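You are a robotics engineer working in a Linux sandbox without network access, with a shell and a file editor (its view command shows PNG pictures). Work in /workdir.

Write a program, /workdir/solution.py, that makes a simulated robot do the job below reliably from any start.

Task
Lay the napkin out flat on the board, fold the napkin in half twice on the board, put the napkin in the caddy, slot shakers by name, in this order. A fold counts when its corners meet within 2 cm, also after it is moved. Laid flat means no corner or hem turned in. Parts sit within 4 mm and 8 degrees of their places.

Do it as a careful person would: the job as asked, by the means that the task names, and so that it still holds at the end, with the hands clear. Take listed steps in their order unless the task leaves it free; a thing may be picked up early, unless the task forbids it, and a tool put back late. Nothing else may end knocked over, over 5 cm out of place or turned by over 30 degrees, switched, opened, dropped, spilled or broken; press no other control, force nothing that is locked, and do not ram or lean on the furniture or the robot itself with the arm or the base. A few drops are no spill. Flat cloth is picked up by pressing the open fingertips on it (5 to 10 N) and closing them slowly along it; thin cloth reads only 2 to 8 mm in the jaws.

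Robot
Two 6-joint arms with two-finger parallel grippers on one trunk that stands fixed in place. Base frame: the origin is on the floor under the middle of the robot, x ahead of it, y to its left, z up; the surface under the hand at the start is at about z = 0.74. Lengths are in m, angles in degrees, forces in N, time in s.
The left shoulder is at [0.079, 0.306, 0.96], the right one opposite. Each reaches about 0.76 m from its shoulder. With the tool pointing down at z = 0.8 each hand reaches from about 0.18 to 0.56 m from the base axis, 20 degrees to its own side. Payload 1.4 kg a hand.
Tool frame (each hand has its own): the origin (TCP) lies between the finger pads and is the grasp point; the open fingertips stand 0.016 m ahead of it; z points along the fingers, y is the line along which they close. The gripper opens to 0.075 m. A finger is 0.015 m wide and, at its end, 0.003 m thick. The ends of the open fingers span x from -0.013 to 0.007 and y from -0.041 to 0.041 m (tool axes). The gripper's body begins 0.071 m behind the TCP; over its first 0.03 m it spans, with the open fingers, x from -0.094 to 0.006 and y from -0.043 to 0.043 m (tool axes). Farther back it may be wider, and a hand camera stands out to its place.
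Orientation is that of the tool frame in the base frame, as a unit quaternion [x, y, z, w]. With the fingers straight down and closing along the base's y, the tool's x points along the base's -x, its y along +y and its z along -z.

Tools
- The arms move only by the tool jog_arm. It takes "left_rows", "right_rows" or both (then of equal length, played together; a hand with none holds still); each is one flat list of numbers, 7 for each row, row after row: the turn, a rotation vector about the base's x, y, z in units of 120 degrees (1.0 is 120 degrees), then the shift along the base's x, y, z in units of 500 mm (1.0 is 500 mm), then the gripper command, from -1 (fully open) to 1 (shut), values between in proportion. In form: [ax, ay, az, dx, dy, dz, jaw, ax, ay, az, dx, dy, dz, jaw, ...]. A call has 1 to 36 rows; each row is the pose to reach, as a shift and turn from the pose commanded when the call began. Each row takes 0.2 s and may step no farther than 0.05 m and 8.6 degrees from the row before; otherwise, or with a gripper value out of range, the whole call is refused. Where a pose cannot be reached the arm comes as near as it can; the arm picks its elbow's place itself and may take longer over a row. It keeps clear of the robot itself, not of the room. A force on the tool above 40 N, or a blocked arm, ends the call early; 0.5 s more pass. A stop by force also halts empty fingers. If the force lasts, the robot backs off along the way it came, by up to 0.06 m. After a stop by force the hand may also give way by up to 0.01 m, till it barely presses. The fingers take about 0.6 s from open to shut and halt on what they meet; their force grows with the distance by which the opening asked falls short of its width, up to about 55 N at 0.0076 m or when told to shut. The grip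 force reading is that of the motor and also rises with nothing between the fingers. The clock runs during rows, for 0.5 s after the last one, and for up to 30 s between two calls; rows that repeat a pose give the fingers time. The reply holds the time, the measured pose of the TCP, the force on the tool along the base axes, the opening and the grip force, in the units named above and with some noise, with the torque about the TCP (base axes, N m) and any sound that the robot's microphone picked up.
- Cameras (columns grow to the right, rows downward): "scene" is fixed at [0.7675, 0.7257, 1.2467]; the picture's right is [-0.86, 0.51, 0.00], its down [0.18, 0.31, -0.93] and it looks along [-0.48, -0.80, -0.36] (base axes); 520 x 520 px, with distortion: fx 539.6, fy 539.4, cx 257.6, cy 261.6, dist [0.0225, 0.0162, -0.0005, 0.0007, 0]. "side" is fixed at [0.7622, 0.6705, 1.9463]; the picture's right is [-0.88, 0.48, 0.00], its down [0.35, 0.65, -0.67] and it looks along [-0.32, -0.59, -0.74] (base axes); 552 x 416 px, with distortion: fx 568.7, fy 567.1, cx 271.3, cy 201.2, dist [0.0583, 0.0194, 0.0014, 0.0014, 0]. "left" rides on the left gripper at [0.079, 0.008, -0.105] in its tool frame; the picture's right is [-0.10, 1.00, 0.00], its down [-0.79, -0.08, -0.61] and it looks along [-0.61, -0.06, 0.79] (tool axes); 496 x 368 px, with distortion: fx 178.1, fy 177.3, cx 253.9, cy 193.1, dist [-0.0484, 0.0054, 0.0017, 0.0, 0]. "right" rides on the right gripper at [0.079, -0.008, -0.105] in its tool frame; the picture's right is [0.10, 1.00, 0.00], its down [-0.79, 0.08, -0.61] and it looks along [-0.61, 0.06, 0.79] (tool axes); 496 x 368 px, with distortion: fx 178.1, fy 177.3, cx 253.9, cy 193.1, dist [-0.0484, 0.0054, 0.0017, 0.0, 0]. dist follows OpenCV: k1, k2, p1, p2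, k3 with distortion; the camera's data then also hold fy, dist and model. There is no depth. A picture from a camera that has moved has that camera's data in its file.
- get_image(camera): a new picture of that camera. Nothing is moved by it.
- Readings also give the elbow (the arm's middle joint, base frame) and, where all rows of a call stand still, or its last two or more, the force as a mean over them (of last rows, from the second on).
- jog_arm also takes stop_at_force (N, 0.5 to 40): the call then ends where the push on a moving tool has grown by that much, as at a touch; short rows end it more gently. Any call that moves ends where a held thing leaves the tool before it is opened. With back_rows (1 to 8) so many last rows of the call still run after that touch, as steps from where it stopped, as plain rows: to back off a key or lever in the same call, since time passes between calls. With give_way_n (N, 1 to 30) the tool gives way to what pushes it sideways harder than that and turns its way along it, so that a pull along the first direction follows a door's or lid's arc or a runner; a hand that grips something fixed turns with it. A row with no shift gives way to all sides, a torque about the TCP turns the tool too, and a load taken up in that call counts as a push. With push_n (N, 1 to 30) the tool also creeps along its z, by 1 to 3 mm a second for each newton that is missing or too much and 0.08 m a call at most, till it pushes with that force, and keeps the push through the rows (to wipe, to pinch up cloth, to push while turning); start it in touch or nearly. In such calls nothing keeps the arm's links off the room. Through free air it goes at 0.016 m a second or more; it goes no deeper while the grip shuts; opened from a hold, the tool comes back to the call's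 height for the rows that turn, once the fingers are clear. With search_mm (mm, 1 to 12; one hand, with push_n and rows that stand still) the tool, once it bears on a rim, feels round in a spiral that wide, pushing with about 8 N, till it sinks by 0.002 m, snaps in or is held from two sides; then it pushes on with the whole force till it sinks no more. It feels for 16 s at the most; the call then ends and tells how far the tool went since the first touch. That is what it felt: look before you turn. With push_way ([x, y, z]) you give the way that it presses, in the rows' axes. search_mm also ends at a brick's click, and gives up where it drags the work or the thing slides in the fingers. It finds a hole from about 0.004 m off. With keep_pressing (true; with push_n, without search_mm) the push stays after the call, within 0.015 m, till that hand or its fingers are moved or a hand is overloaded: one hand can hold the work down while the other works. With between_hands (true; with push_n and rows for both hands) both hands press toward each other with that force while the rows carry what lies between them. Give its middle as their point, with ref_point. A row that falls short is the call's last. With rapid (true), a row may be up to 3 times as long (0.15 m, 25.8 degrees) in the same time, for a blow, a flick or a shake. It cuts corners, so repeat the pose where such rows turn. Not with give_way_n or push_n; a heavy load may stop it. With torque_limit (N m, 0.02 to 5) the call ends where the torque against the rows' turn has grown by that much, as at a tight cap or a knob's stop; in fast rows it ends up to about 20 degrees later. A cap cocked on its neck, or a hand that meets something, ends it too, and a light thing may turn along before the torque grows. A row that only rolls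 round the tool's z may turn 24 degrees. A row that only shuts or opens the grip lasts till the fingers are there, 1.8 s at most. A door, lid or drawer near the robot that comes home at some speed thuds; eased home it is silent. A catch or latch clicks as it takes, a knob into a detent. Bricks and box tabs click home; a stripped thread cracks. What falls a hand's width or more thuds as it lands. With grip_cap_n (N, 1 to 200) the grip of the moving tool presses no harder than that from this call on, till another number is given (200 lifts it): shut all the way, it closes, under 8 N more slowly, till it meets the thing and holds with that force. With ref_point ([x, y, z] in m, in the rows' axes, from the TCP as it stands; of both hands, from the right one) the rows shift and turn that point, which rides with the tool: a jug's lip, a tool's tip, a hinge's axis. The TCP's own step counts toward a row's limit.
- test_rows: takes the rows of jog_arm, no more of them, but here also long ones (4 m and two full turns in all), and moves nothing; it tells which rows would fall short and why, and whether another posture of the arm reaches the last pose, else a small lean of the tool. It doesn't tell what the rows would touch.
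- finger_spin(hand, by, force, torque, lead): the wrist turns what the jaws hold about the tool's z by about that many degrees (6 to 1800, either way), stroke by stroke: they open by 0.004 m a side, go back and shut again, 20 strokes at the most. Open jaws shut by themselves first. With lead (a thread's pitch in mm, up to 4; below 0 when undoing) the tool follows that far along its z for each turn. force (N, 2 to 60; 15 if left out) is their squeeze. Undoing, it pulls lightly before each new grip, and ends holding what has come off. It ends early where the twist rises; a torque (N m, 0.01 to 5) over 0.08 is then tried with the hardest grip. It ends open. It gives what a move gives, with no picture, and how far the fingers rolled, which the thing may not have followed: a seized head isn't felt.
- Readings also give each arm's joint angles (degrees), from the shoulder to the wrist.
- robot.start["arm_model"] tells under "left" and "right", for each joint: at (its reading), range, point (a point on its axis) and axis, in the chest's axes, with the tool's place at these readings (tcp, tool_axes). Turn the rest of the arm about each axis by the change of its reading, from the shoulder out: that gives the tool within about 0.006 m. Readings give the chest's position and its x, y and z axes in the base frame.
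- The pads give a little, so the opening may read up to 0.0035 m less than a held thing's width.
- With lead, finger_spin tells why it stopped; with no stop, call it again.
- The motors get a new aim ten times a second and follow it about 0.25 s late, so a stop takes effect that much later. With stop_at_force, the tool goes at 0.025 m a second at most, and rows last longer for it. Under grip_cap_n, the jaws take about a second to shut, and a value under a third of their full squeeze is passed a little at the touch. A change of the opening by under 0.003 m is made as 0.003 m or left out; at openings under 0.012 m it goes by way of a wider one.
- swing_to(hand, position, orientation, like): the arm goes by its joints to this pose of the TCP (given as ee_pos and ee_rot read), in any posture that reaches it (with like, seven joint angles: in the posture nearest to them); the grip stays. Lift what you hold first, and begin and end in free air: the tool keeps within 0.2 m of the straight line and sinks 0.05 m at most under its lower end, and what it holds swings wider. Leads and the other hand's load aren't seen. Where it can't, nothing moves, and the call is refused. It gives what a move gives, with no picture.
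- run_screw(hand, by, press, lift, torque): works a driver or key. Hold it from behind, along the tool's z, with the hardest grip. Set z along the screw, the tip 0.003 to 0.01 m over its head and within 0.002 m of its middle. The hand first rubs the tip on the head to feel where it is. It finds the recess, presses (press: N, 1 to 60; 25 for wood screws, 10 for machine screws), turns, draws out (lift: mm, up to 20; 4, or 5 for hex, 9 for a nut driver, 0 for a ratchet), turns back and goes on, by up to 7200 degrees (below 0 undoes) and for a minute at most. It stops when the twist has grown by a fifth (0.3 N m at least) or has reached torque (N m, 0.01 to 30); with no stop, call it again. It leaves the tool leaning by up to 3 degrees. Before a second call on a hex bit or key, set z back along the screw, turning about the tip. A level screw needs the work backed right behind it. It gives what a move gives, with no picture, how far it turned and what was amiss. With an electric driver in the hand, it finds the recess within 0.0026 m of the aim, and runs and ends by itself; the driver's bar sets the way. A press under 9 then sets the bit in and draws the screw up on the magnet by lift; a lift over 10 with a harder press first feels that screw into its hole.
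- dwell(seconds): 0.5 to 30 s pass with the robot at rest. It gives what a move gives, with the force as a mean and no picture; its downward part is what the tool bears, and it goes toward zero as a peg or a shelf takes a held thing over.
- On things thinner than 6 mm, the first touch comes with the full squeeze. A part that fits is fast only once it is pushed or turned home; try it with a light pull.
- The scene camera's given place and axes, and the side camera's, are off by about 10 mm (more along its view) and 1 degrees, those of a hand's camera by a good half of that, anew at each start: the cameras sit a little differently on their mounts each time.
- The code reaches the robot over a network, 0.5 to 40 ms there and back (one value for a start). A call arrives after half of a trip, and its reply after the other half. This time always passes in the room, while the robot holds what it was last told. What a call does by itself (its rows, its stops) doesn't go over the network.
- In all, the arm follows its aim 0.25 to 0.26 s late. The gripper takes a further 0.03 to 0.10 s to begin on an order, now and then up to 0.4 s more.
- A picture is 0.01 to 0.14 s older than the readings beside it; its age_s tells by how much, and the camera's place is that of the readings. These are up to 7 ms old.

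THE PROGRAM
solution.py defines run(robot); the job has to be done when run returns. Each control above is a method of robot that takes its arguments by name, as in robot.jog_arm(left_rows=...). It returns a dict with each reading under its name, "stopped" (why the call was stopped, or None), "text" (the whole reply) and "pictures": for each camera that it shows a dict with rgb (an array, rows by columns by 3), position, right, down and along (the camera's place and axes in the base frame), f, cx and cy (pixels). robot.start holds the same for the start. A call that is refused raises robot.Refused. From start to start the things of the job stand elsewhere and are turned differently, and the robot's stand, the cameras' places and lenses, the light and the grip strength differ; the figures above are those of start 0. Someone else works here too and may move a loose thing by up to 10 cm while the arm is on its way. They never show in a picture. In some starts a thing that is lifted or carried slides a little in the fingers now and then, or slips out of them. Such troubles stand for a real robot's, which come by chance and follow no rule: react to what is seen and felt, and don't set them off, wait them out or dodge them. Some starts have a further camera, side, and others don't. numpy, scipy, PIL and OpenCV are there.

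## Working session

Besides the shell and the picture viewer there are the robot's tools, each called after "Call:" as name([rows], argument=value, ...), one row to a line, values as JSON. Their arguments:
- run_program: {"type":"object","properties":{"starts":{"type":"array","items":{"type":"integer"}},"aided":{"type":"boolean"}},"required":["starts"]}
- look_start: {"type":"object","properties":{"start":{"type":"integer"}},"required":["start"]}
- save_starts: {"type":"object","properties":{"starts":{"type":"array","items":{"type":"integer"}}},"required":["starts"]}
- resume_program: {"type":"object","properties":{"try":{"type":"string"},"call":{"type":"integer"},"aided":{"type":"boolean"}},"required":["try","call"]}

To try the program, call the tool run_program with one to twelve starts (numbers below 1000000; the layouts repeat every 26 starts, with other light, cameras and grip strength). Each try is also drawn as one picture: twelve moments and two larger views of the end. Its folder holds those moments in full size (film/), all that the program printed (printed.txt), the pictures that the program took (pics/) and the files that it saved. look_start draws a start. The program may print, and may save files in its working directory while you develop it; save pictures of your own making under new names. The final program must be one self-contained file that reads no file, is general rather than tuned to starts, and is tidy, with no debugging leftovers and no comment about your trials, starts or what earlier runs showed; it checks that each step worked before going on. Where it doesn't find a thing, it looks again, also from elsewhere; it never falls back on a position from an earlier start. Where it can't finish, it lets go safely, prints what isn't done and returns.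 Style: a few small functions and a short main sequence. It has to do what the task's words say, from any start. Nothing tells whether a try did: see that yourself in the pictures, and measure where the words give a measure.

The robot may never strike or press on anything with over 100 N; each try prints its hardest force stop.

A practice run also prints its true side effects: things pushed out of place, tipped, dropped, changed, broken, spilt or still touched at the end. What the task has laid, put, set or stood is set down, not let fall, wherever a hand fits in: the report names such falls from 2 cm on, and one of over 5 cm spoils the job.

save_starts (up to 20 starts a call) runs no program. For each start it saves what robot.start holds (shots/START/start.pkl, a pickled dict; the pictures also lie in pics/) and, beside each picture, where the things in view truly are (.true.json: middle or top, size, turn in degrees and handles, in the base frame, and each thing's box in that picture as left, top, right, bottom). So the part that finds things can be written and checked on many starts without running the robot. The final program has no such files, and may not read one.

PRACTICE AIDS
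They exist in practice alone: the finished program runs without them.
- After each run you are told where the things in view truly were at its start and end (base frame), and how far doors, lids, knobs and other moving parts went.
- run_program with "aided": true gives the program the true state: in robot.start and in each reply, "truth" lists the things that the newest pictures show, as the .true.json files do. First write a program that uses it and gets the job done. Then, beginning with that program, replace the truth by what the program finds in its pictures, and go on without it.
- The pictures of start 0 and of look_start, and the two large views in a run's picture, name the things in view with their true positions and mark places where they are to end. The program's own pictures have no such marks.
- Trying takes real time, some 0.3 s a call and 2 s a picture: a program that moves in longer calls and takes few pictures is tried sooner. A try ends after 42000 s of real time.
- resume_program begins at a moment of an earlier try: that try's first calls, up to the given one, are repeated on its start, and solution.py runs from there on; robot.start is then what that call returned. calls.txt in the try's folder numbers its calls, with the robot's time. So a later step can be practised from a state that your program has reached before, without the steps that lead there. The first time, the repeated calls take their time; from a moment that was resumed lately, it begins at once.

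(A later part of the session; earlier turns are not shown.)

```bash
cd /workdir; cat parts/50_napkin_sight.py parts/60_cloth.py
```

```text
# ---------------------------------------------------------------- seeing the napkin

def disc(radius):
    return cv2.getStructuringElement(cv2.MORPH_ELLIPSE, (2 * radius + 1,) * 2)


def reshape_mask(mask, operation, radius):
    return cv2.morphologyEx(mask.astype(np.uint8), operation, disc(radius)) > 0


def fit_line(points):
    """The direction of the line through these points and a point on it, as four numbers."""
    return cv2.fitLine(points[:, :2].astype(np.float32), cv2.DIST_L2, 0, 0.01, 0.01).ravel()


def cloth_on_board(rgb, on_board):
    """The share of cloth at each cell of a picture, by how much of the wood's yellow is missing."""
    red, yellow = tones(rgb)[1:]
    checks = reshape_mask(is_check(rgb) | on_board & (red > 0.2 + 1.5 * np.abs(yellow)), cv2.MORPH_OPEN, 2)
    near = reshape_mask(checks, cv2.MORPH_DILATE, 28)
    yellow = (rgb[..., 1] - rgb[..., 2]) / (rgb[..., 0] + 4)
    if not checks.any() or not (on_board & ~near).any():
        return np.zeros(checks.shape)
    wood, cloth = np.median(yellow[on_board & ~near]), np.median(yellow[checks])
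    share = np.clip((wood - yellow) / (wood - cloth), 0, 1)
    return np.where(on_board, share * near, reshape_mask(checks, cv2.MORPH_CLOSE, 14))


class Napkin:
    """The outline of the napkin, in steps of a millimetre, and its four corners, anticlockwise from the far left."""

    def __init__(self, mask, grid, z):
        contours = cv2.findContours(mask.astype(np.uint8), cv2.RETR_EXTERNAL, cv2.CHAIN_APPROX_NONE)[0]
        contour = max(contours, key=cv2.contourArea)
        self.area = cv2.contourArea(contour) * grid.step ** 2 / NAPKIN_SIDE ** 2
        points = ndimage.gaussian_filter1d(grid.place(contour[:, 0, ::-1]), 2, axis=0, mode="wrap")
        run = np.r_[0, np.cumsum(np.linalg.norm(np.diff(points, axis=0), axis=1))]
        marks = np.arange(0, run[-1], 0.001)
        self.outline = np.c_[np.interp(marks, run, points[:, 0]), np.interp(marks, run, points[:, 1]), np.full(len(marks), z)]
        self.middle = at_height(grid.place(np.argwhere(mask).mean(0)), z)
        self.yaw = wrap(-cv2.minAreaRect(contour)[2], 90)
        self.axis = heading_of(np.linalg.eigh(np.cov(np.argwhere(mask).T))[1][:, 1])
        self.marks = [np.argmax(self.outline @ direction(self.yaw + angle)) for angle in (45, 135, -135, -45)]
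        self.corners = self.outline[self.marks]

    def farthest(self, way):
        return self.outline[np.argmax(self.outline @ way)]

    def stretch(self, start, stop):
        return self.outline[np.arange(start, stop) % len(self.outline)]

    def inward(self, k):
        """The way from a corner into the cloth."""
        return unit(self.stretch(self.marks[k] - 50, self.marks[k] + 50).mean(0) - self.corners[k])

    def side_middle(self, k):
        middle = (self.corners[k] + self.corners[(k + 1) % 4]) / 2
        return self.outline[np.linalg.norm(self.outline - middle, axis=1).argmin()]

    def sides(self):
        """The lengths of the left, near, right and far side."""
        return np.linalg.norm(np.roll(self.corners, -1, 0) - self.corners, axis=1)

    def bluntness(self, k):
        """By how much a corner falls short of the point where its two hems would meet."""
        lines = [fit_line(self.stretch(self.marks[k] + a, self.marks[k] + b)) for a, b in ((-70, -25), (25, 70))]
        steps = np.linalg.lstsq(np.c_[lines[0][:2], -lines[1][:2]], lines[1][2:] - lines[0][2:], rcond=None)[0]
        return (self.corners[k, :2] - lines[0][2:] - steps[0] * lines[0][:2]) @ self.inward(k)[:2]

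    def shortfalls(self):
        return np.maximum(NAPKIN_SIDE - self.sides(), 0)

    def flaws(self):
        """How much cloth seems to be missing at each corner."""
        return self.shortfalls() + np.roll(self.shortfalls(), 1) + [2 * abs(self.bluntness(k)) for k in range(4)]

    def is_flat(self):
        return self.area > 0.93 and self.shortfalls().max() < 0.016 and max(map(self.bluntness, range(4))) < 0.01


def napkin_on_board(rig, views):
    board = board_top(rig)
    grid = Grid(board[:3, 3], BOARD_SIZE + 0.2, 0.001)
    on_board = (np.abs((grid.xy - board[:2, 3]) @ board[:2, :2]) < BOARD_SIZE[:2] / 2 - 0.005).all(-1)
    total, weights = np.zeros(grid.shape), np.full(grid.shape, 1e-9)
    for view in views:
        rgb, seen = grid.picture(view, BOARD_Z + 0.002)
        weight = seen / (((grid.xy - view.place[:2]) ** 2).sum(-1) + (view.place[2] - BOARD_Z) ** 2) ** 2
        total += weight * cloth_on_board(rgb * seen[..., None], on_board & seen)
        weights += weight
    mask = reshape_mask(total / weights > 0.55, cv2.MORPH_OPEN, 3)
    return Napkin(mask, grid, BOARD_Z) if mask.sum() > 8000 else None


def see_napkin(rig):
    """Looks at the near and the far half of the board, with the other hand too if that shows no napkin."""
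    rig.world.loosen()
    board = board_top(rig)
    hand = rig.nearer(board[:3, 3])
    for hand in (hand, other(hand)):
        rig.openings[hand] = 0.0
        napkin = napkin_on_board(rig, [rig.look_at(hand, apply(board, x * AHEAD), 0.96, 0) for x in (-0.085, 0.09)])
        if napkin:
            return napkin
    raise Unfinished("the napkin is not to be seen on the board")


# ---------------------------------------------------------------- handling the napkin

SOFT_CORNERS = np.array([0, 0.025, 0, 0.02])       # the weave lets two opposite corners tuck under more easily


def pressing(newtons):
    return {"push_n": newtons, "push_way": [0, 0, -1]}


class Pinch:
    """Two places for the open fingertips; `share` is how much of the way between them the first finger goes."""

    def __init__(self, first, second, facing, share=0.5):
        self.first, self.tilt = first, 0
        self.middle, self.across = (first + second) / 2, unit((second - first) * [1, 1, 0])
        self.bite, self.slope = np.linalg.norm(second - first), np.arcsin(unit(second - first)[2])
        self.heading = facing + wrap(heading_of(self.across) + 90 - facing, 180)
        self.drift = (share - 0.5) * self.across

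    def pose(self, rig, hand):
        """The most upright pose for this pinch that the arm reaches."""
        slide = 0.00025 * direction(self.heading)           # how far pressed fingers slide for each degree of tilt
        poses = [leaned(tool_pose(self.middle - more * slide, self.heading, self.tilt + more), self.slope * np.cross(self.across, UP))
                 for more in range(0, 48 - self.tilt, 3)]
        return next((T for T in poses if rig.reaches(hand, T) and rig.reaches(hand, shifted(T, 0.04 * UP))),
                    rig.eased(hand, poses[0]))

    def rows(self, openings):
        """Rows in which the jaws go through these openings while the fingers keep to their shares."""
        return [(np.r_[self.drift * (openings[0] - opening), 0, 0, 0], opening) for opening in openings[1:]]


def hem_pinch(hem, outward, depth, facing, slope=0.004):
    """One finger holds the cloth down; the other, on the bare board, pushes all layers of the hem up to it."""
    return Pinch(hem - depth * outward + slope * UP, hem + 0.012 * outward, facing, share=0)


def pleat(corner, inward, facing, inset, bite):
    """Both fingers, on the bare board beside a corner, push its two hems together."""
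    middle, across = corner + inset * inward, np.cross(inward, UP)
    return Pinch(middle - bite / 2 * across, middle + bite / 2 * across, facing)


def level(rig, hands, rows=10):
    """Presses the open fingertips down and rocks each hand toward its finger that bears nothing yet."""
    rig.grip({hand: rig.openings[hand] for hand in hands}, rows=rows, **pressing(9))
    axes = {hand: rig.read_pose(hand)[:3, 0] for hand in hands}
    gains, before = np.ones(len(axes)), 0
    for _ in range(7):
        torques = np.array([axis @ rig.reading[hand + "_torque"] for hand, axis in axes.items()])
        rocked(rig, axes)
        if np.abs(torques).max() < 0.05:
            break
        gains, before = np.where(torques * before < 0, 0.6, 1) * gains, torques
        rocks = gains * np.clip(0.11 * torques, -0.022, 0.022)
        rig.jog({hand: [(np.r_[0, 0, 0, rock * axes[hand]], rig.openings[hand])] * 2 for hand, rock in zip(axes, rocks)}, **pressing(9))


def pick_up(rig, pinches, height=0.024):
    """Presses the fingertips on the cloth and closes them; returns whether every hand holds some."""
    board = board_top(rig)
    poses = {hand: pinch.pose(rig, hand) for hand, pinch in pinches.items()}
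    rig.openings.update({hand: pinch.bite for hand, pinch in pinches.items()})
    if rig.travel({hand: shifted(T, 0.05 * UP) for hand, T in poses.items()}):
        return False
    views = [rig.look(hand) for hand in pinches]
    above = {hand: shifted(board_top(rig) @ np.linalg.inv(board) @ T, 0.013 * UP) for hand, T in poses.items()}
    if rig.go(above, 0.1):
        return False
    rig.settle(above)
    level(rig, pinches)
    steps = np.r_[np.linspace(1, 0, int(max(pinch.bite for pinch in pinches.values()) / 0.0042) + 1), 0, 0, 0]
    if rig.jog({hand: pinch.rows(pinch.bite * steps) for hand, pinch in pinches.items()}, **pressing(7)):
        rig.grip(dict.fromkeys(pinches, 0.0), rows=3)
    rig.jog({hand: [(np.r_[0.01 * k * UP, 0, 0, 0], 0.0) for k in (1, 2)] for hand in pinches})
    rig.rise(pinches, BOARD_Z + height, 0.05)
    rig.busy |= set(pinches)
    return holds_cloth(rig, pinches)


def holds_cloth(rig, hands):
    return all(0.0006 < rig.gap(hand) < 0.01 for hand in hands)


def let_go(rig, pinches, height=CLEAR_Z):
    """Brings what the hands still hold down to the board, opens the jaws the way they closed and lifts them away."""
    high = [hand for hand in pinches if holds_cloth(rig, [hand]) and rig.tip(hand)[2] > BOARD_Z + 0.045]
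    if high:
        rig.go({hand: shifted(rig.tool(hand), onto_board(rig, rig.tip(hand), 0.03) + 0.012 * UP - rig.tip(hand)) for hand in high}, 0.1)
    shut = {hand: pinch for hand, pinch in pinches.items() if rig.openings[hand] == 0}
    if shut:
        rig.jog({hand: pinch.rows(np.r_[0, np.linspace(0.013, pinch.bite, 5), pinch.bite]) for hand, pinch in shut.items()})
    rig.rise(pinches, height, 0.1)
    rig.busy -= set(pinches)


def onto_board(rig, point, margin):
    """The nearest point of the board's top that keeps this margin to its edges."""
    board, play = board_top(rig), BOARD_SIZE[:2] / 2 - margin
    return apply(board, [*np.clip(apply(np.linalg.inv(board), at_height(point, BOARD_Z))[:2], -play, play), 0])


def all_on_board(rig, points, margin):
    return all(np.linalg.norm(onto_board(rig, point, margin) - point) < 1e-4 for point in points)


def place_on_board(rig, size, wished):
    """The frame of the place nearest to `wished` where a cloth of this size lies well on the board."""
    return pose(onto_board(rig, wished, np.divide(size, 2) + 0.016), board_top(rig)[:3, :3])


def stroke(rig, start, end):
    """Presses the shut fingertips on the cloth and slides it over the board."""
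    hand = min(HANDS, key=lambda hand: max(rig.distance(hand, start), rig.distance(hand, end)))
    far = max(start, end, key=lambda point: rig.distance(hand, point))
    heading = 0 if rig.distance(hand, far) < 0.58 else rig.bearing(hand, far) - 90 * side_of(hand)
    above = {hand: shifted(rig.eased(hand, tool_pose(far + 0.015 * UP, heading)), start - far)}
    rig.openings[hand] = 0.0
    if not rig.travel(above):
        rig.settle(above, 0.002)
        rig.grip({hand: 0.0}, rows=8, **pressing(5))
        for share in (1, 0.7):
            if rig.go({hand: shifted(rig.tool(hand), share * (end - rig.tip(hand)) * [1, 1, 0])}, 0.06, **pressing(3)):
                break
    rig.rise([hand], BOARD_Z + 0.03, 0.08)


def draw_corners_out(rig, napkin):
    """Draws each corner that needs it to its place on the board, the farthest first; returns the napkin as it then lies."""
    waiting = np.ones(4)
    for _ in range(4):
        place = place_on_board(rig, NAPKIN_SIDE + 0.01, (0.42, 0))
        local = apply(np.linalg.inv(place), napkin.corners) * CORNER_SIGNS
        missing = waiting * np.linalg.norm(np.maximum(NAPKIN_SIDE / 2 - local[:, :2], 0), axis=1)
        k = missing.argmax()
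        if missing[k] < 0.009:
            break
        start = onto_board(rig, napkin.corners[k] + 0.016 * napkin.inward(k), 0.008)
        stroke(rig, start, apply(place, CORNER_SIGNS[k] * (NAPKIN_SIDE / 2 - 0.01)))
        napkin, waiting[k] = see_napkin(rig), 0
    return napkin


def unroll_corner(rig, napkin, k):
    """Slides the cloth inward from beside a corner, so that what is tucked under there rolls out."""
    hems = [unit(napkin.corners[(k + step) % 4] - napkin.corners[k]) for step in (1, -1)]
    way = unit((napkin.shortfalls()[[k, k - 1]] + 0.015) @ hems)
    start = napkin.corners[k] + 0.035 * (hems[0] + hems[1]) + 0.02 * way
    stroke(rig, start, start + 0.09 * way)


def lay_flat(rig):
    """Spreads the napkin by its corners till it lies flat; returns it as it lies."""
    napkin, unrolled = see_napkin(rig), np.zeros(4)
    for attempt in range(10):
        napkin = draw_corners_out(rig, napkin)
        if napkin.is_flat() and all_on_board(rig, napkin.corners, 0.006):
            return napkin
        if napkin.area > 0.8 or attempt > 1:
            k = np.argmax(napkin.flaws() + SOFT_CORNERS - 0.012 * unrolled)
            unroll_corner(rig, napkin, k)
            napkin, unrolled[k] = see_napkin(rig), unrolled[k] + 1
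    raise Unfinished("the napkin does not lie flat")
```

```bash
cd /workdir; cat parts/62_folds.py exp/r2.py exp/p19.py
```

```text
# ---------------------------------------------------------------- folding

HEM_X = 0.255                                      # a hem nearer to the robot than this is hard to pinch
STRIP_SIZE = np.array([NAPKIN_SIDE, NAPKIN_SIDE / 2])
# The way of the held hem, ahead and up from where it is to end: the cloth hangs free, then its lower half is laid down.
HANGING = np.array([-0.09, 0, 0.335])
LANDING = np.array([[-0.065, 0, 0.3], [0.005, 0, 0.255], [0.07, 0, 0.195], [0.13, 0, 0.14]])
TURNED_BACK = np.array([0.09, 0, 0.115])
LOWERING = np.array([[[0.06, 0, 0.095], [0.03, 0, 0.07]], [[0.012, 0, 0.035], [0, 0, 0.012]]])


def push_away(rig, napkin):
    """Slides the flat napkin till both hands have room at its near hem; returns it as it lies."""
    for _ in range(3):
        short = HEM_X - napkin.corners[1:3, 0].min()
        if short < 0.01:
            break
        start = onto_board(rig, napkin.side_middle(3) - 0.07 * AHEAD, short + 0.03)
        stroke(rig, start, start + (short + 0.01) * AHEAD)
        napkin = see_napkin(rig)
    return napkin


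def hem_frame(left, right):
    """The frame at the middle of a near hem, from its corners."""
    return pose((left + right) / 2, yawed(heading_of(left - right) - 90))


def near_hem(napkin):
    return hem_frame(napkin.farthest(direction(135)), napkin.farthest(direction(-135)))


def near_left_corner(napkin):
    """The frame of that corner of a strip whose near end alone is in view."""
    k = np.argmax(napkin.outline @ direction(150))
    hem = min((napkin.stretch(k + 15, k + 110), napkin.stretch(k - 110, k - 15)), key=lambda points: points[:, 1].mean())
    R = yawed(np.clip(wrap(heading_of(fit_line(hem)) - 90, 180), -20, 20))
    around = napkin.outline - napkin.outline[k]
    beyond = (around[np.linalg.norm(around, axis=1) < 0.04] @ R[:, 1]).max()
    return pose(napkin.outline[k] + beyond / 2 * R[:, 1], R)


def grips_at(rig, frame, tips):
    """The hands as they are turned now, in the axes of this frame, with their fingertips at these points of it."""
    turns = {hand: frame[:3, :3].T @ rig.tool(hand)[:3, :3] for hand in tips}
    return {hand: pose(tips[hand] - R @ TIP, R) for hand, R in turns.items()}


def move_hem(rig, grips, frames, speed, held_back=False):
    """Takes the held hem through these frames."""
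    stopped = rig.go({hand: [frame @ T for frame in frames] for hand, T in grips.items()}, speed, held_back)
    if stopped or not holds_cloth(rig, grips):
        raise Unfinished("the napkin was lost while it was being folded")


def slack(rig, grips):
    """How much closer the hands are to come than these grips, so that the hem between them is just slack."""
    wished = np.linalg.norm(apply(grips["left"], TIP) - apply(grips["right"], TIP))
    return max(wished - np.linalg.norm(rig.tip("left") - rig.tip("right")), 0) + 0.003


def lower_hem(rig, grips, find_frame):
    """Lowers the held hem by sight onto the one on the board; returns the frame of that one."""
    for steps in LOWERING:
        below = napkin_on_board(rig, [rig.look(hand) for hand in HANDS])
        if below is None:
            raise Unfinished("the lower half of the napkin is not to be seen")
        frame = find_frame(below)
        move_hem(rig, grips, [frame @ pose(step) for step in steps], 0.06)
    return frame


def first_fold(rig, napkin):
    """Lifts the flat napkin by its near corners and lays it down doubled; returns whether it was picked up."""
    left, right = napkin.corners[1:3]
    hem = hem_frame(left, right)
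    # The weave gives differently at the two corners: the left is pushed in along its diagonal, the right pleated.
    pinches = {"left": hem_pinch(left, hem[:3, :3] @ direction(135), 0.027, 45, 0),
               "right": pleat(right, hem[:3, :3] @ direction(45), 45, 0.012, 0.045)}
    try:
        if not pick_up(rig, pinches):
            return False
        grips = grips_at(rig, hem, {"left": [0.018, 0.145, 0], "right": [0.0045, -0.145, 0]})
        middle = board_top(rig)[:3, 3]
        place = at_height([max(middle[0] - 0.129, 0.345), middle[1]], BOARD_Z)
        move_hem(rig, grips, [hem @ pose([0.04, 0, 0.17])] + [pose(place + step) for step in (HANGING, *LANDING)], 0.1)
        closer = slack(rig, grips); log("slack1", round(closer * 1000))
        grips = {hand: shifted(T, -side_of(hand) * closer / 2 * LEFT) for hand, T in grips.items()}
        move_hem(rig, grips, [pose(place + TURNED_BACK)], 0.1, held_back=True)
        end = lower_hem(rig, grips, near_hem) @ pose(LOWERING[-1, -1])
        rig.settle({hand: end @ T for hand, T in grips.items()}, 0.002, tries=1); probe("placed")
    finally:
        let_go(rig, pinches)
    return True


def swivel(rig, strip, axis, goal):
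    """Presses two fingertips on the middle of the strip and turns it from this heading to straight ahead."""
    legs = int(abs(axis) / 32) + 1
    shares, path = np.linspace(0, 1, 4 * legs + 1), []
    for share in shares:
        half = np.abs(yawed((1 - share) * axis)[:2, :2]) @ STRIP_SIZE / 2
        middle = onto_board(rig, strip.middle + share * (goal - strip.middle), half + 0.006)
        path.append(np.maximum(middle, [0.24 + half[0], -np.inf, 0]) if share else strip.middle)
    hand = min(HANDS, key=lambda hand: max(rig.distance(hand, point) for point in path))
    headings = rig.bearing(hand, path[2 * legs]) + axis * (0.5 - shares)
    tilt = next((tilt for tilt in range(0, 36, 4) if all(
        rig.reaches(hand, tool_pose(point + 0.01 * UP, heading, tilt)) for point, heading in zip(path, headings))), 36)
    log("swivel", hand, round(axis), "tilt", tilt)
    rig.openings[hand] = 0.06
    above = {hand: tool_pose(path[0] + 0.02 * UP, headings[0], tilt)}
    if not rig.travel(above):
        rig.settle(above, 0.002)
        for k in range(0, 4 * legs, 4):
            level(rig, [hand], 3 if k else 10)
            R, tip = rig.tool(hand)[:3, :3], rig.tip(hand)
            turns = [yawed(heading - headings[k]) @ R for heading in headings[k + 1:k + 5]]
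            rig.go({hand: [pose(at_height(point, tip[2]) - R @ TIP, R) for point, R in zip(path[k + 1:], turns)]}, 0.06, **pressing(7)); swivelled(rig, hand)
    rig.rise([hand], BOARD_Z + 0.04, 0.08)


def turn_strip(rig, strip):
    """Turns the doubled napkin till it points away from the robot, open to the left; returns it as it lies."""
    def stretch(goal):
        turning = min(max(rig.distance(hand, goal), rig.distance(hand, strip.middle)) for hand in HANDS)
        taking = max(rig.distance(hand, goal + [-0.14, side_of(hand) * 0.06, 0]) for hand in HANDS)
        return max(turning, 0.48) + max(taking, 0.48) + 0.05 * abs(goal[1])

    goal = min((onto_board(rig, (0.42, y), np.array([0.18, 0.105])) for y in np.arange(-0.2, 0.21, 0.01)), key=stretch)
    axis = strip.axis % 180
    for _ in range(3):
        swivel(rig, strip, axis, goal)
        strip = see_napkin(rig); result(rig, "turned")
        axis = wrap(strip.axis, 180)
        if abs(axis) < 15 and all_on_board(rig, strip.corners[1:3], 0.012) and strip.corners[1:3, 0].min() > 0.24:
            return strip
    raise Unfinished("the doubled napkin cannot be turned")


def take_end(rig, strip, pinches):
    """Takes the strip's open corner, leans that hand out of the way and takes the closed one; returns whether both hold."""
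    yaw = wrap(strip.axis, 180)
    pinch = pinches["left"] = pleat(strip.corners[1], direction(yaw - 45), -45, *PAR["A"])
    if not pick_up(rig, {"left": pinch}, 0.014) or not 0.0018 <= rig.gap("left") < 0.005:
        return False
    rig.go({"left": leaned(tool_pose(at_height(pinch.middle, BOARD_Z + 0.01), pinch.heading),
                           np.radians(30) * np.cross(direction(-100), UP))}, 0.1)
    outward, corner = direction(yaw - 135), strip.corners[2]
    rig.travel({"right": shifted(hem_pinch(corner, outward, 0.032, -45).pose(rig, "right"), 0.07 * UP)})
    seen = napkin_on_board(rig, [rig.look("right")])
    if seen and np.linalg.norm(seen.farthest(outward) - corner) < 0.045:
        corner = seen.farthest(outward)
    pinches["right"] = hem_pinch(corner, outward, 0.032, -45, 0.002)
    return pick_up(rig, {"right": pinches["right"]}, 0.012)


def second_fold(rig, strip):
    """Lifts the strip by its near end and lays it down doubled; returns whether it was picked up."""
    pinches, start = {}, pose(strip.corners[1], yawed(wrap(strip.axis, 180)))
    try:
        if not take_end(rig, strip, pinches):
            return False
        probe("heldE")
        tip = np.array(PAR["tip2"])
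        grips = grips_at(rig, start, {"left": tip, "right": tip + [0.004, -PAR["span"], 0]})
        upright = {hand: leaned(T, np.radians(-12) * LEFT) for hand, T in grips.items()}
        place = onto_board(rig, (0.41, 0), np.array([0.145, 0.12])) + [-0.055, 0.08, 0]
        landing = [pose(place + step) for step in (HANGING, *LANDING)]
        move_hem(rig, upright, [start @ pose([0.03, 0, 0.15])] + landing, 0.11); landed(rig)
        for _ in range(PAR["lands"] - 1):
            move_hem(rig, upright, [pose(place + [0.01, 0, 0.26]), landing[0]], 0.15, held_back=True); hanging(rig)
            move_hem(rig, upright, landing[1:], 0.12, held_back=True); landed(rig)
        closer = slack(rig, grips); log("slack2", round(closer * 1000))
        grips["right"] = shifted(grips["right"], closer * LEFT)
        move_hem(rig, grips, [pose(place + TURNED_BACK)], 0.1, held_back=True)
        end = lower_hem(rig, grips, near_left_corner) @ pose(LOWERING[-1, -1]); probe("low2")
        let_go(rig, {"right": pinches.pop("right")})
        if PAR["unlean"]:
            grips["left"] = tool_pose(tip, -45)
        rig.settle({"left": end @ grips["left"]}); probe("placed2")
    finally:
        let_go(rig, pinches)
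    return True
def lean_toward(T, toward, angle):
    return leaned(T, np.cross(direction(toward), UP) * np.radians(angle))
def page_fold(rig, strip, V):
    s = V.get("s") or (1 if board_top(rig)[1, 3] >= 0 else -1)
    near, far = HANDS[::s]
    C = strip.corners
    A0, E0, A1, E1 = (C[2], C[3], C[1], C[0]) if s > 0 else (C[1], C[0], C[2], C[3])
    along = unit(A1 - A0 + E1 - E0); ahead = s * np.cross(along, UP); yaw = heading_of(ahead); inward = unit(along + ahead); back = unit(ahead - along)
    kind, d = V["A"]
    if kind == "push": pa, turning, inset = hem_pinch(A0, -inward, d, -45 * s, 0.002), 90, 0.8 * d * back
    if kind == "hem":
        q = strip.outline[np.linalg.norm(strip.outline - (A0 + 0.012 * ahead), axis=1).argmin()]
        pa, turning, inset = hem_pinch(q, -along, d, 0, 0.002), 0, 0.012 * ahead - 0.8 * d * along
    if kind == "pleat": pa, turning, inset = pleat(A0, inward, -135 * s, 0.012, 0.045), 90, d * back
    pinches = {near: pa}
    if not pick_up(rig, pinches, 0.012): let_go(rig, pinches); return False
    probe("heldA"); snap2("heldA", near)
    a = at_height(rig.tip(near), BOARD_Z)
    def near_pose(point, t=0, more=0): return lean_toward(tool_pose(point, pa.heading + s * t * turning), yaw - (25 + 20 * more) * s, 32 + more * (V.get("lean", 32) - 32))
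    rig.go({near: near_pose(a + 0.012 * UP)}, 0.1)
    rig.travel({far: shifted(hem_pinch(E0, back, 0.032, 45 * s).pose(rig, far), 0.07 * UP)})
    seen = napkin_on_board(rig, [rig.look(far)])
    if seen and np.linalg.norm(seen.farthest(back) - E0) < 0.045: E0 = seen.farthest(back)
    pe = pinches[far] = hem_pinch(E0, back, V.get("E", 0.027), 45 * s, 0.002)
    if not pick_up(rig, {far: pe}, 0.012): let_go(rig, pinches); return False
    probe("heldE")
    span = (rig.tip(far) - a) * [1, 1, 0]; log("span", mm([span @ ahead, span @ along])); span = (span @ ahead) * ahead
    def poses(point, t, u):
        return {near: near_pose(point, t), far: tool_pose(point + span, pe.heading - s * u * V.get("eyaw", 75))}
    def move(steps, speed=0.1):
        P = [poses(*step) for step in steps]
        return rig.go({hand: [p[hand] for p in P] for hand in HANDS}, speed)
    pull = next((p for p in np.arange(0, 0.1, 0.01) if rig.distance(far, a + span + (0.23 - p) * along) < 0.66), 0.1); log("pull", pull)
    h = V.get("h", 0.115); top = a + h * UP - pull * along
    move([(a + 0.07 * UP, 0.4, 0), (top, 1, 0), (top + 0.05 * along, 1, 0.3)]); probe("top2"); snap2("top2", near)
    def lower_corner(hands):
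        seen = napkin_on_board(rig, [rig.look(hand) for hand in hands]); return seen.farthest(-back)
    A1 = lower_corner(HANDS)
    def target(): return A1 + inset + 0.004 * back
    move([(target() - 0.12 * along + h * UP, 1, 0.7), (target() - 0.075 * along + (h - 0.018) * UP, 1, 1), (target() - 0.04 * along + 0.065 * UP, 1, 1)]); probe("mid")
    A2 = lower_corner([near]); log("lower", mm(A1 - board_top(rig)[:3, 3]), mm(A2 - A1))
    if np.linalg.norm(A2 - A1) < 0.03: A1 = A2
    z = V.get("z", 0.018)
    move([(target() - 0.015 * along + 0.04 * UP, 1, 1), (target() + max(z, 0.022) * UP, 1, 1)], 0.07); probe("low")
    rig.grip({far: 0.03}, rows=4); rig.busy.discard(far)
    T = rig.tool(far); rig.go({far: [shifted(T, -0.03 * T[:3, 2] + 0.01 * along), shifted(T, 0.1 * UP + 0.02 * ahead - 0.1 * along)]}); probe("freeE")
    T = rig.eased(near, near_pose(target() + z * UP, 1, 1))
    rig.go({near: T}, 0.05); rig.settle({near: T}, tries=2); probe("downA"); snap2("downA", near); log("lean", round(np.degrees(np.arccos(-T[2, 2]))))
    rig.grip({near: 0.03}, rows=4); probe("opened")
    rig.go({near: shifted(T, -0.05 * T[:3, 2])}, 0.08); rig.busy.clear(); return True
def low_arc():
    global TURNED_BACK
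    LANDING[-1] = [0.145, 0, 0.125]; TURNED_BACK = np.array([0.1, 0, 0.1]); LOWERING[:] = [[[0.07, 0, 0.082], [0.038, 0, 0.058]], [[0.015, 0, 0.03], [0, 0, 0.012]]]
VARIANTS = {3044: dict(A=("push", 0.023), low=1), 3070: dict(A=("push", 0.03), low=1), 3096: dict(A=("push", 0.038), low=1, E=0.035), 3122: dict(A=("pleat", 0.035), low=1, lean=45, z=0.028),
            2405: dict(A=("push", 0.023), low=1, E=0.022), 2431: dict(A=("push", 0.03)), 2457: dict(A=("hem", 0.02), low=1), 2483: dict(A=("pleat", 0.035), lean=45, z=0.028, E=0.022),
            2378: dict(A=("push", 0.026), low=1, lean=45), 2404: dict(A=("push", 0.038), low=1), 2430: dict(A=("hem", 0.024), E=0.022), 2456: dict(A=("push", 0.019), low=1, lean=15)}
def experiment(robot):
    V = VARIANTS[START]; log("V", V); CAP[0] = 190
    if V.get("low"): low_arc()
    rig = Rig(robot); survey(rig); RIG[:] = [rig]
    n = lay_flat(rig); log("FLAT"); CAP[0] = 310
    while not first_fold(rig, push_away(rig, n)): n = lay_flat(rig)
    TAG[0] = "strip"; n = see_napkin(rig); result(rig, "strip")
    TAG[0] = "fold2"
    while not page_fold(rig, n, V): TAG[0] = "again"; n = see_napkin(rig); result(rig, "again")
    TAG[0] = "square"; n = see_napkin(rig); result(rig, "square"); log("clock", time.strftime("%H:%M:%S"))
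def open_corner(n, opened=135):
    yaw = opened + wrap(n.yaw + 45 - opened, 90)
    near = n.outline[np.linalg.norm(n.outline - n.farthest(direction(yaw)), axis=1) < 0.06]
    normals = [direction(yaw + a) for a in (45, -45)]
    return at_height(sum((near @ v).max() * v for v in normals), BOARD_Z), unit(sum(normals))
def close_up(rig, point, tag):
    hand = rig.nearer(point); v = rig.look_at(hand, point, 0.85, 0); u = v.project(point).astype(int)
    a = np.pad(np.clip(v.rgb, 0, 255).astype(np.uint8), ((90, 90), (90, 90), (0, 0)))[u[1]:u[1] + 180, u[0]:u[0] + 180]
    if a.size: cv2.imwrite("s%03d_%s.png" % (SPY[0].n, tag), cv2.resize(a, (440, 440), interpolation=cv2.INTER_CUBIC)[..., ::-1])
def iron(rig, n, kind):
    corner, out = open_corner(n); hand = rig.nearer(corner)
    way, inset, width = dict(across=(90, 0.026, 0.05), along=(0, 0.032, 0.05), pat=(90, 0.022, 0))[kind]
    p = corner - inset * out; q = Pinch(p - 0.02 * direction(heading_of(out) + way), p + 0.02 * direction(heading_of(out) + way), rig.bearing(hand, p))
    rig.openings[hand] = 0.0; T = shifted(q.pose(rig, hand), 0.03 * UP)
    rig.travel({hand: T}, BOARD_Z + 0.07); rig.go({hand: shifted(T, -0.012 * UP)}); rig.grip({hand: 0.0}, rows=10, **pressing(4))
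    if width: rig.jog({hand: q.rows(np.r_[0, np.linspace(0.013, width, 8), width])}, **pressing(4))
    rig.rise([hand], BOARD_Z + 0.07, 0.08); probe(kind)
def carry(rig, n, kind):
    inside = compartment(rig); centre = inside[:3, 3]
    if kind == "side": out = direction(n.yaw - 90); corner = n.side_middle(2); pinch = hem_pinch(corner, out, 0.04, 0, 0.002)
    else: out = direction(n.yaw - 45); corner = n.farthest(out); pinch = hem_pinch(corner, out, 0.04, 45)
    hand = min(HANDS, key=lambda hand: max(rig.distance(hand, corner), rig.distance(hand, centre - 0.08 * LEFT)))
    if pick_up(rig, {hand: pinch}, 0.022):
        probe("heldC"); tip = rig.tip(hand); h = 0.795
        if kind == "line":
            way = unit((centre - n.middle) * [1, 1, 0]); end = centre + 0.08 * way; H = heading_of(way) + 90
            P = [(tip, h, pinch.heading), (n.middle + 0.17 * way, h, H), (end - 0.05 * way, h, H), (end, 0.762, H)]
        elif kind == "diamond":
            way = -inside[:3, 1]; end = centre + 0.08 * way; H = heading_of(way) + 90
            P = [(tip, h, pinch.heading), (centre - 0.06 * way, h, H), (end - 0.05 * way, h, H), (end, 0.762, H)]
        else:
            way = -inside[:3, 1]; end = centre + 0.06 * way; H = heading_of(way) + 90
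            P = [(tip, h, pinch.heading), (centre - 0.2 * way if tip[1] > centre[1] + 0.22 else tip, 0.815, H), (centre - 0.05 * way, 0.815, H), (end - 0.04 * way, 0.79, H), (end, 0.762, H)]
        rig.go({hand: [tool_pose(at_height(p, z), heading) for p, z, heading in P]}, 0.07); probe("carried")
    rig.grip({hand: 0.025}, rows=4); rig.rise([hand], CLEAR_Z, 0.1); rig.busy.clear(); rig.openings[hand] = 0.0
    v = rig.look_at(hand, centre, 0.97, 0); note(rig, "caddy", [v], None, centre); result(rig, "caddy")
    log("in caddy", mm(apply(np.linalg.inv(compartment(rig)), truth_now(rig))))

I1, I2, I3 = ("across", "along"), ("along", "across"), ("pat", "across")
VARIANTS = {2966: dict(span=0.118, lands=2, unlean=0, irons=I1, carry="line"), 2992: dict(span=0.108, lands=2, unlean=1, irons=I2, carry="diamond"), 3018: dict(span=0.128, lands=1, unlean=1, irons=I3, carry="side"),
            2327: dict(span=0.108, lands=1, unlean=0, irons=I3, carry="line"), 2353: dict(span=0.128, lands=2, unlean=1, irons=I1, carry="diamond"), 2379: dict(span=0.118, lands=2, unlean=0, irons=I2, carry="side"),
            2300: dict(span=0.128, lands=2, unlean=0, irons=I2, carry="line"), 2326: dict(span=0.118, lands=1, unlean=1, irons=I3, carry="diamond"), 2352: dict(span=0.108, lands=2, unlean=1, irons=I1, carry="side"),
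            2191: dict(span=0.118, lands=2, unlean=1, irons=I3, carry="line"), 2217: dict(span=0.108, lands=2, unlean=0, irons=I1, carry="diamond"), 2243: dict(span=0.128, lands=1, unlean=0, irons=I2, carry="side")}
def experiment(robot):
    V = VARIANTS[START]; log("V", V); CAP[0] = 200; PAR.update(V)
    rig = Rig(robot); survey(rig); RIG[:] = [rig]
    n = lay_flat(rig); log("FLAT"); CAP[0] = 440
    while not first_fold(rig, push_away(rig, n)): n = lay_flat(rig)
    TAG[0] = "strip"; n = see_napkin(rig); result(rig, "strip")
    n = turn_strip(rig, n)
    while not second_fold(rig, n): TAG[0] = "again"; n = see_napkin(rig); result(rig, "again")
    TAG[0] = "square"; n = see_napkin(rig); result(rig, "square")
    if spread(truth("napkin", "own_corners")) > 70: return
    close_up(rig, open_corner(n)[0], "near1")
    for kind in V["irons"]: iron(rig, n, kind)
    close_up(rig, open_corner(n)[0], "near2")
    TAG[0] = "fixed"; n = see_napkin(rig); result(rig, "fixed")
    carry(rig, n, V["carry"])
```

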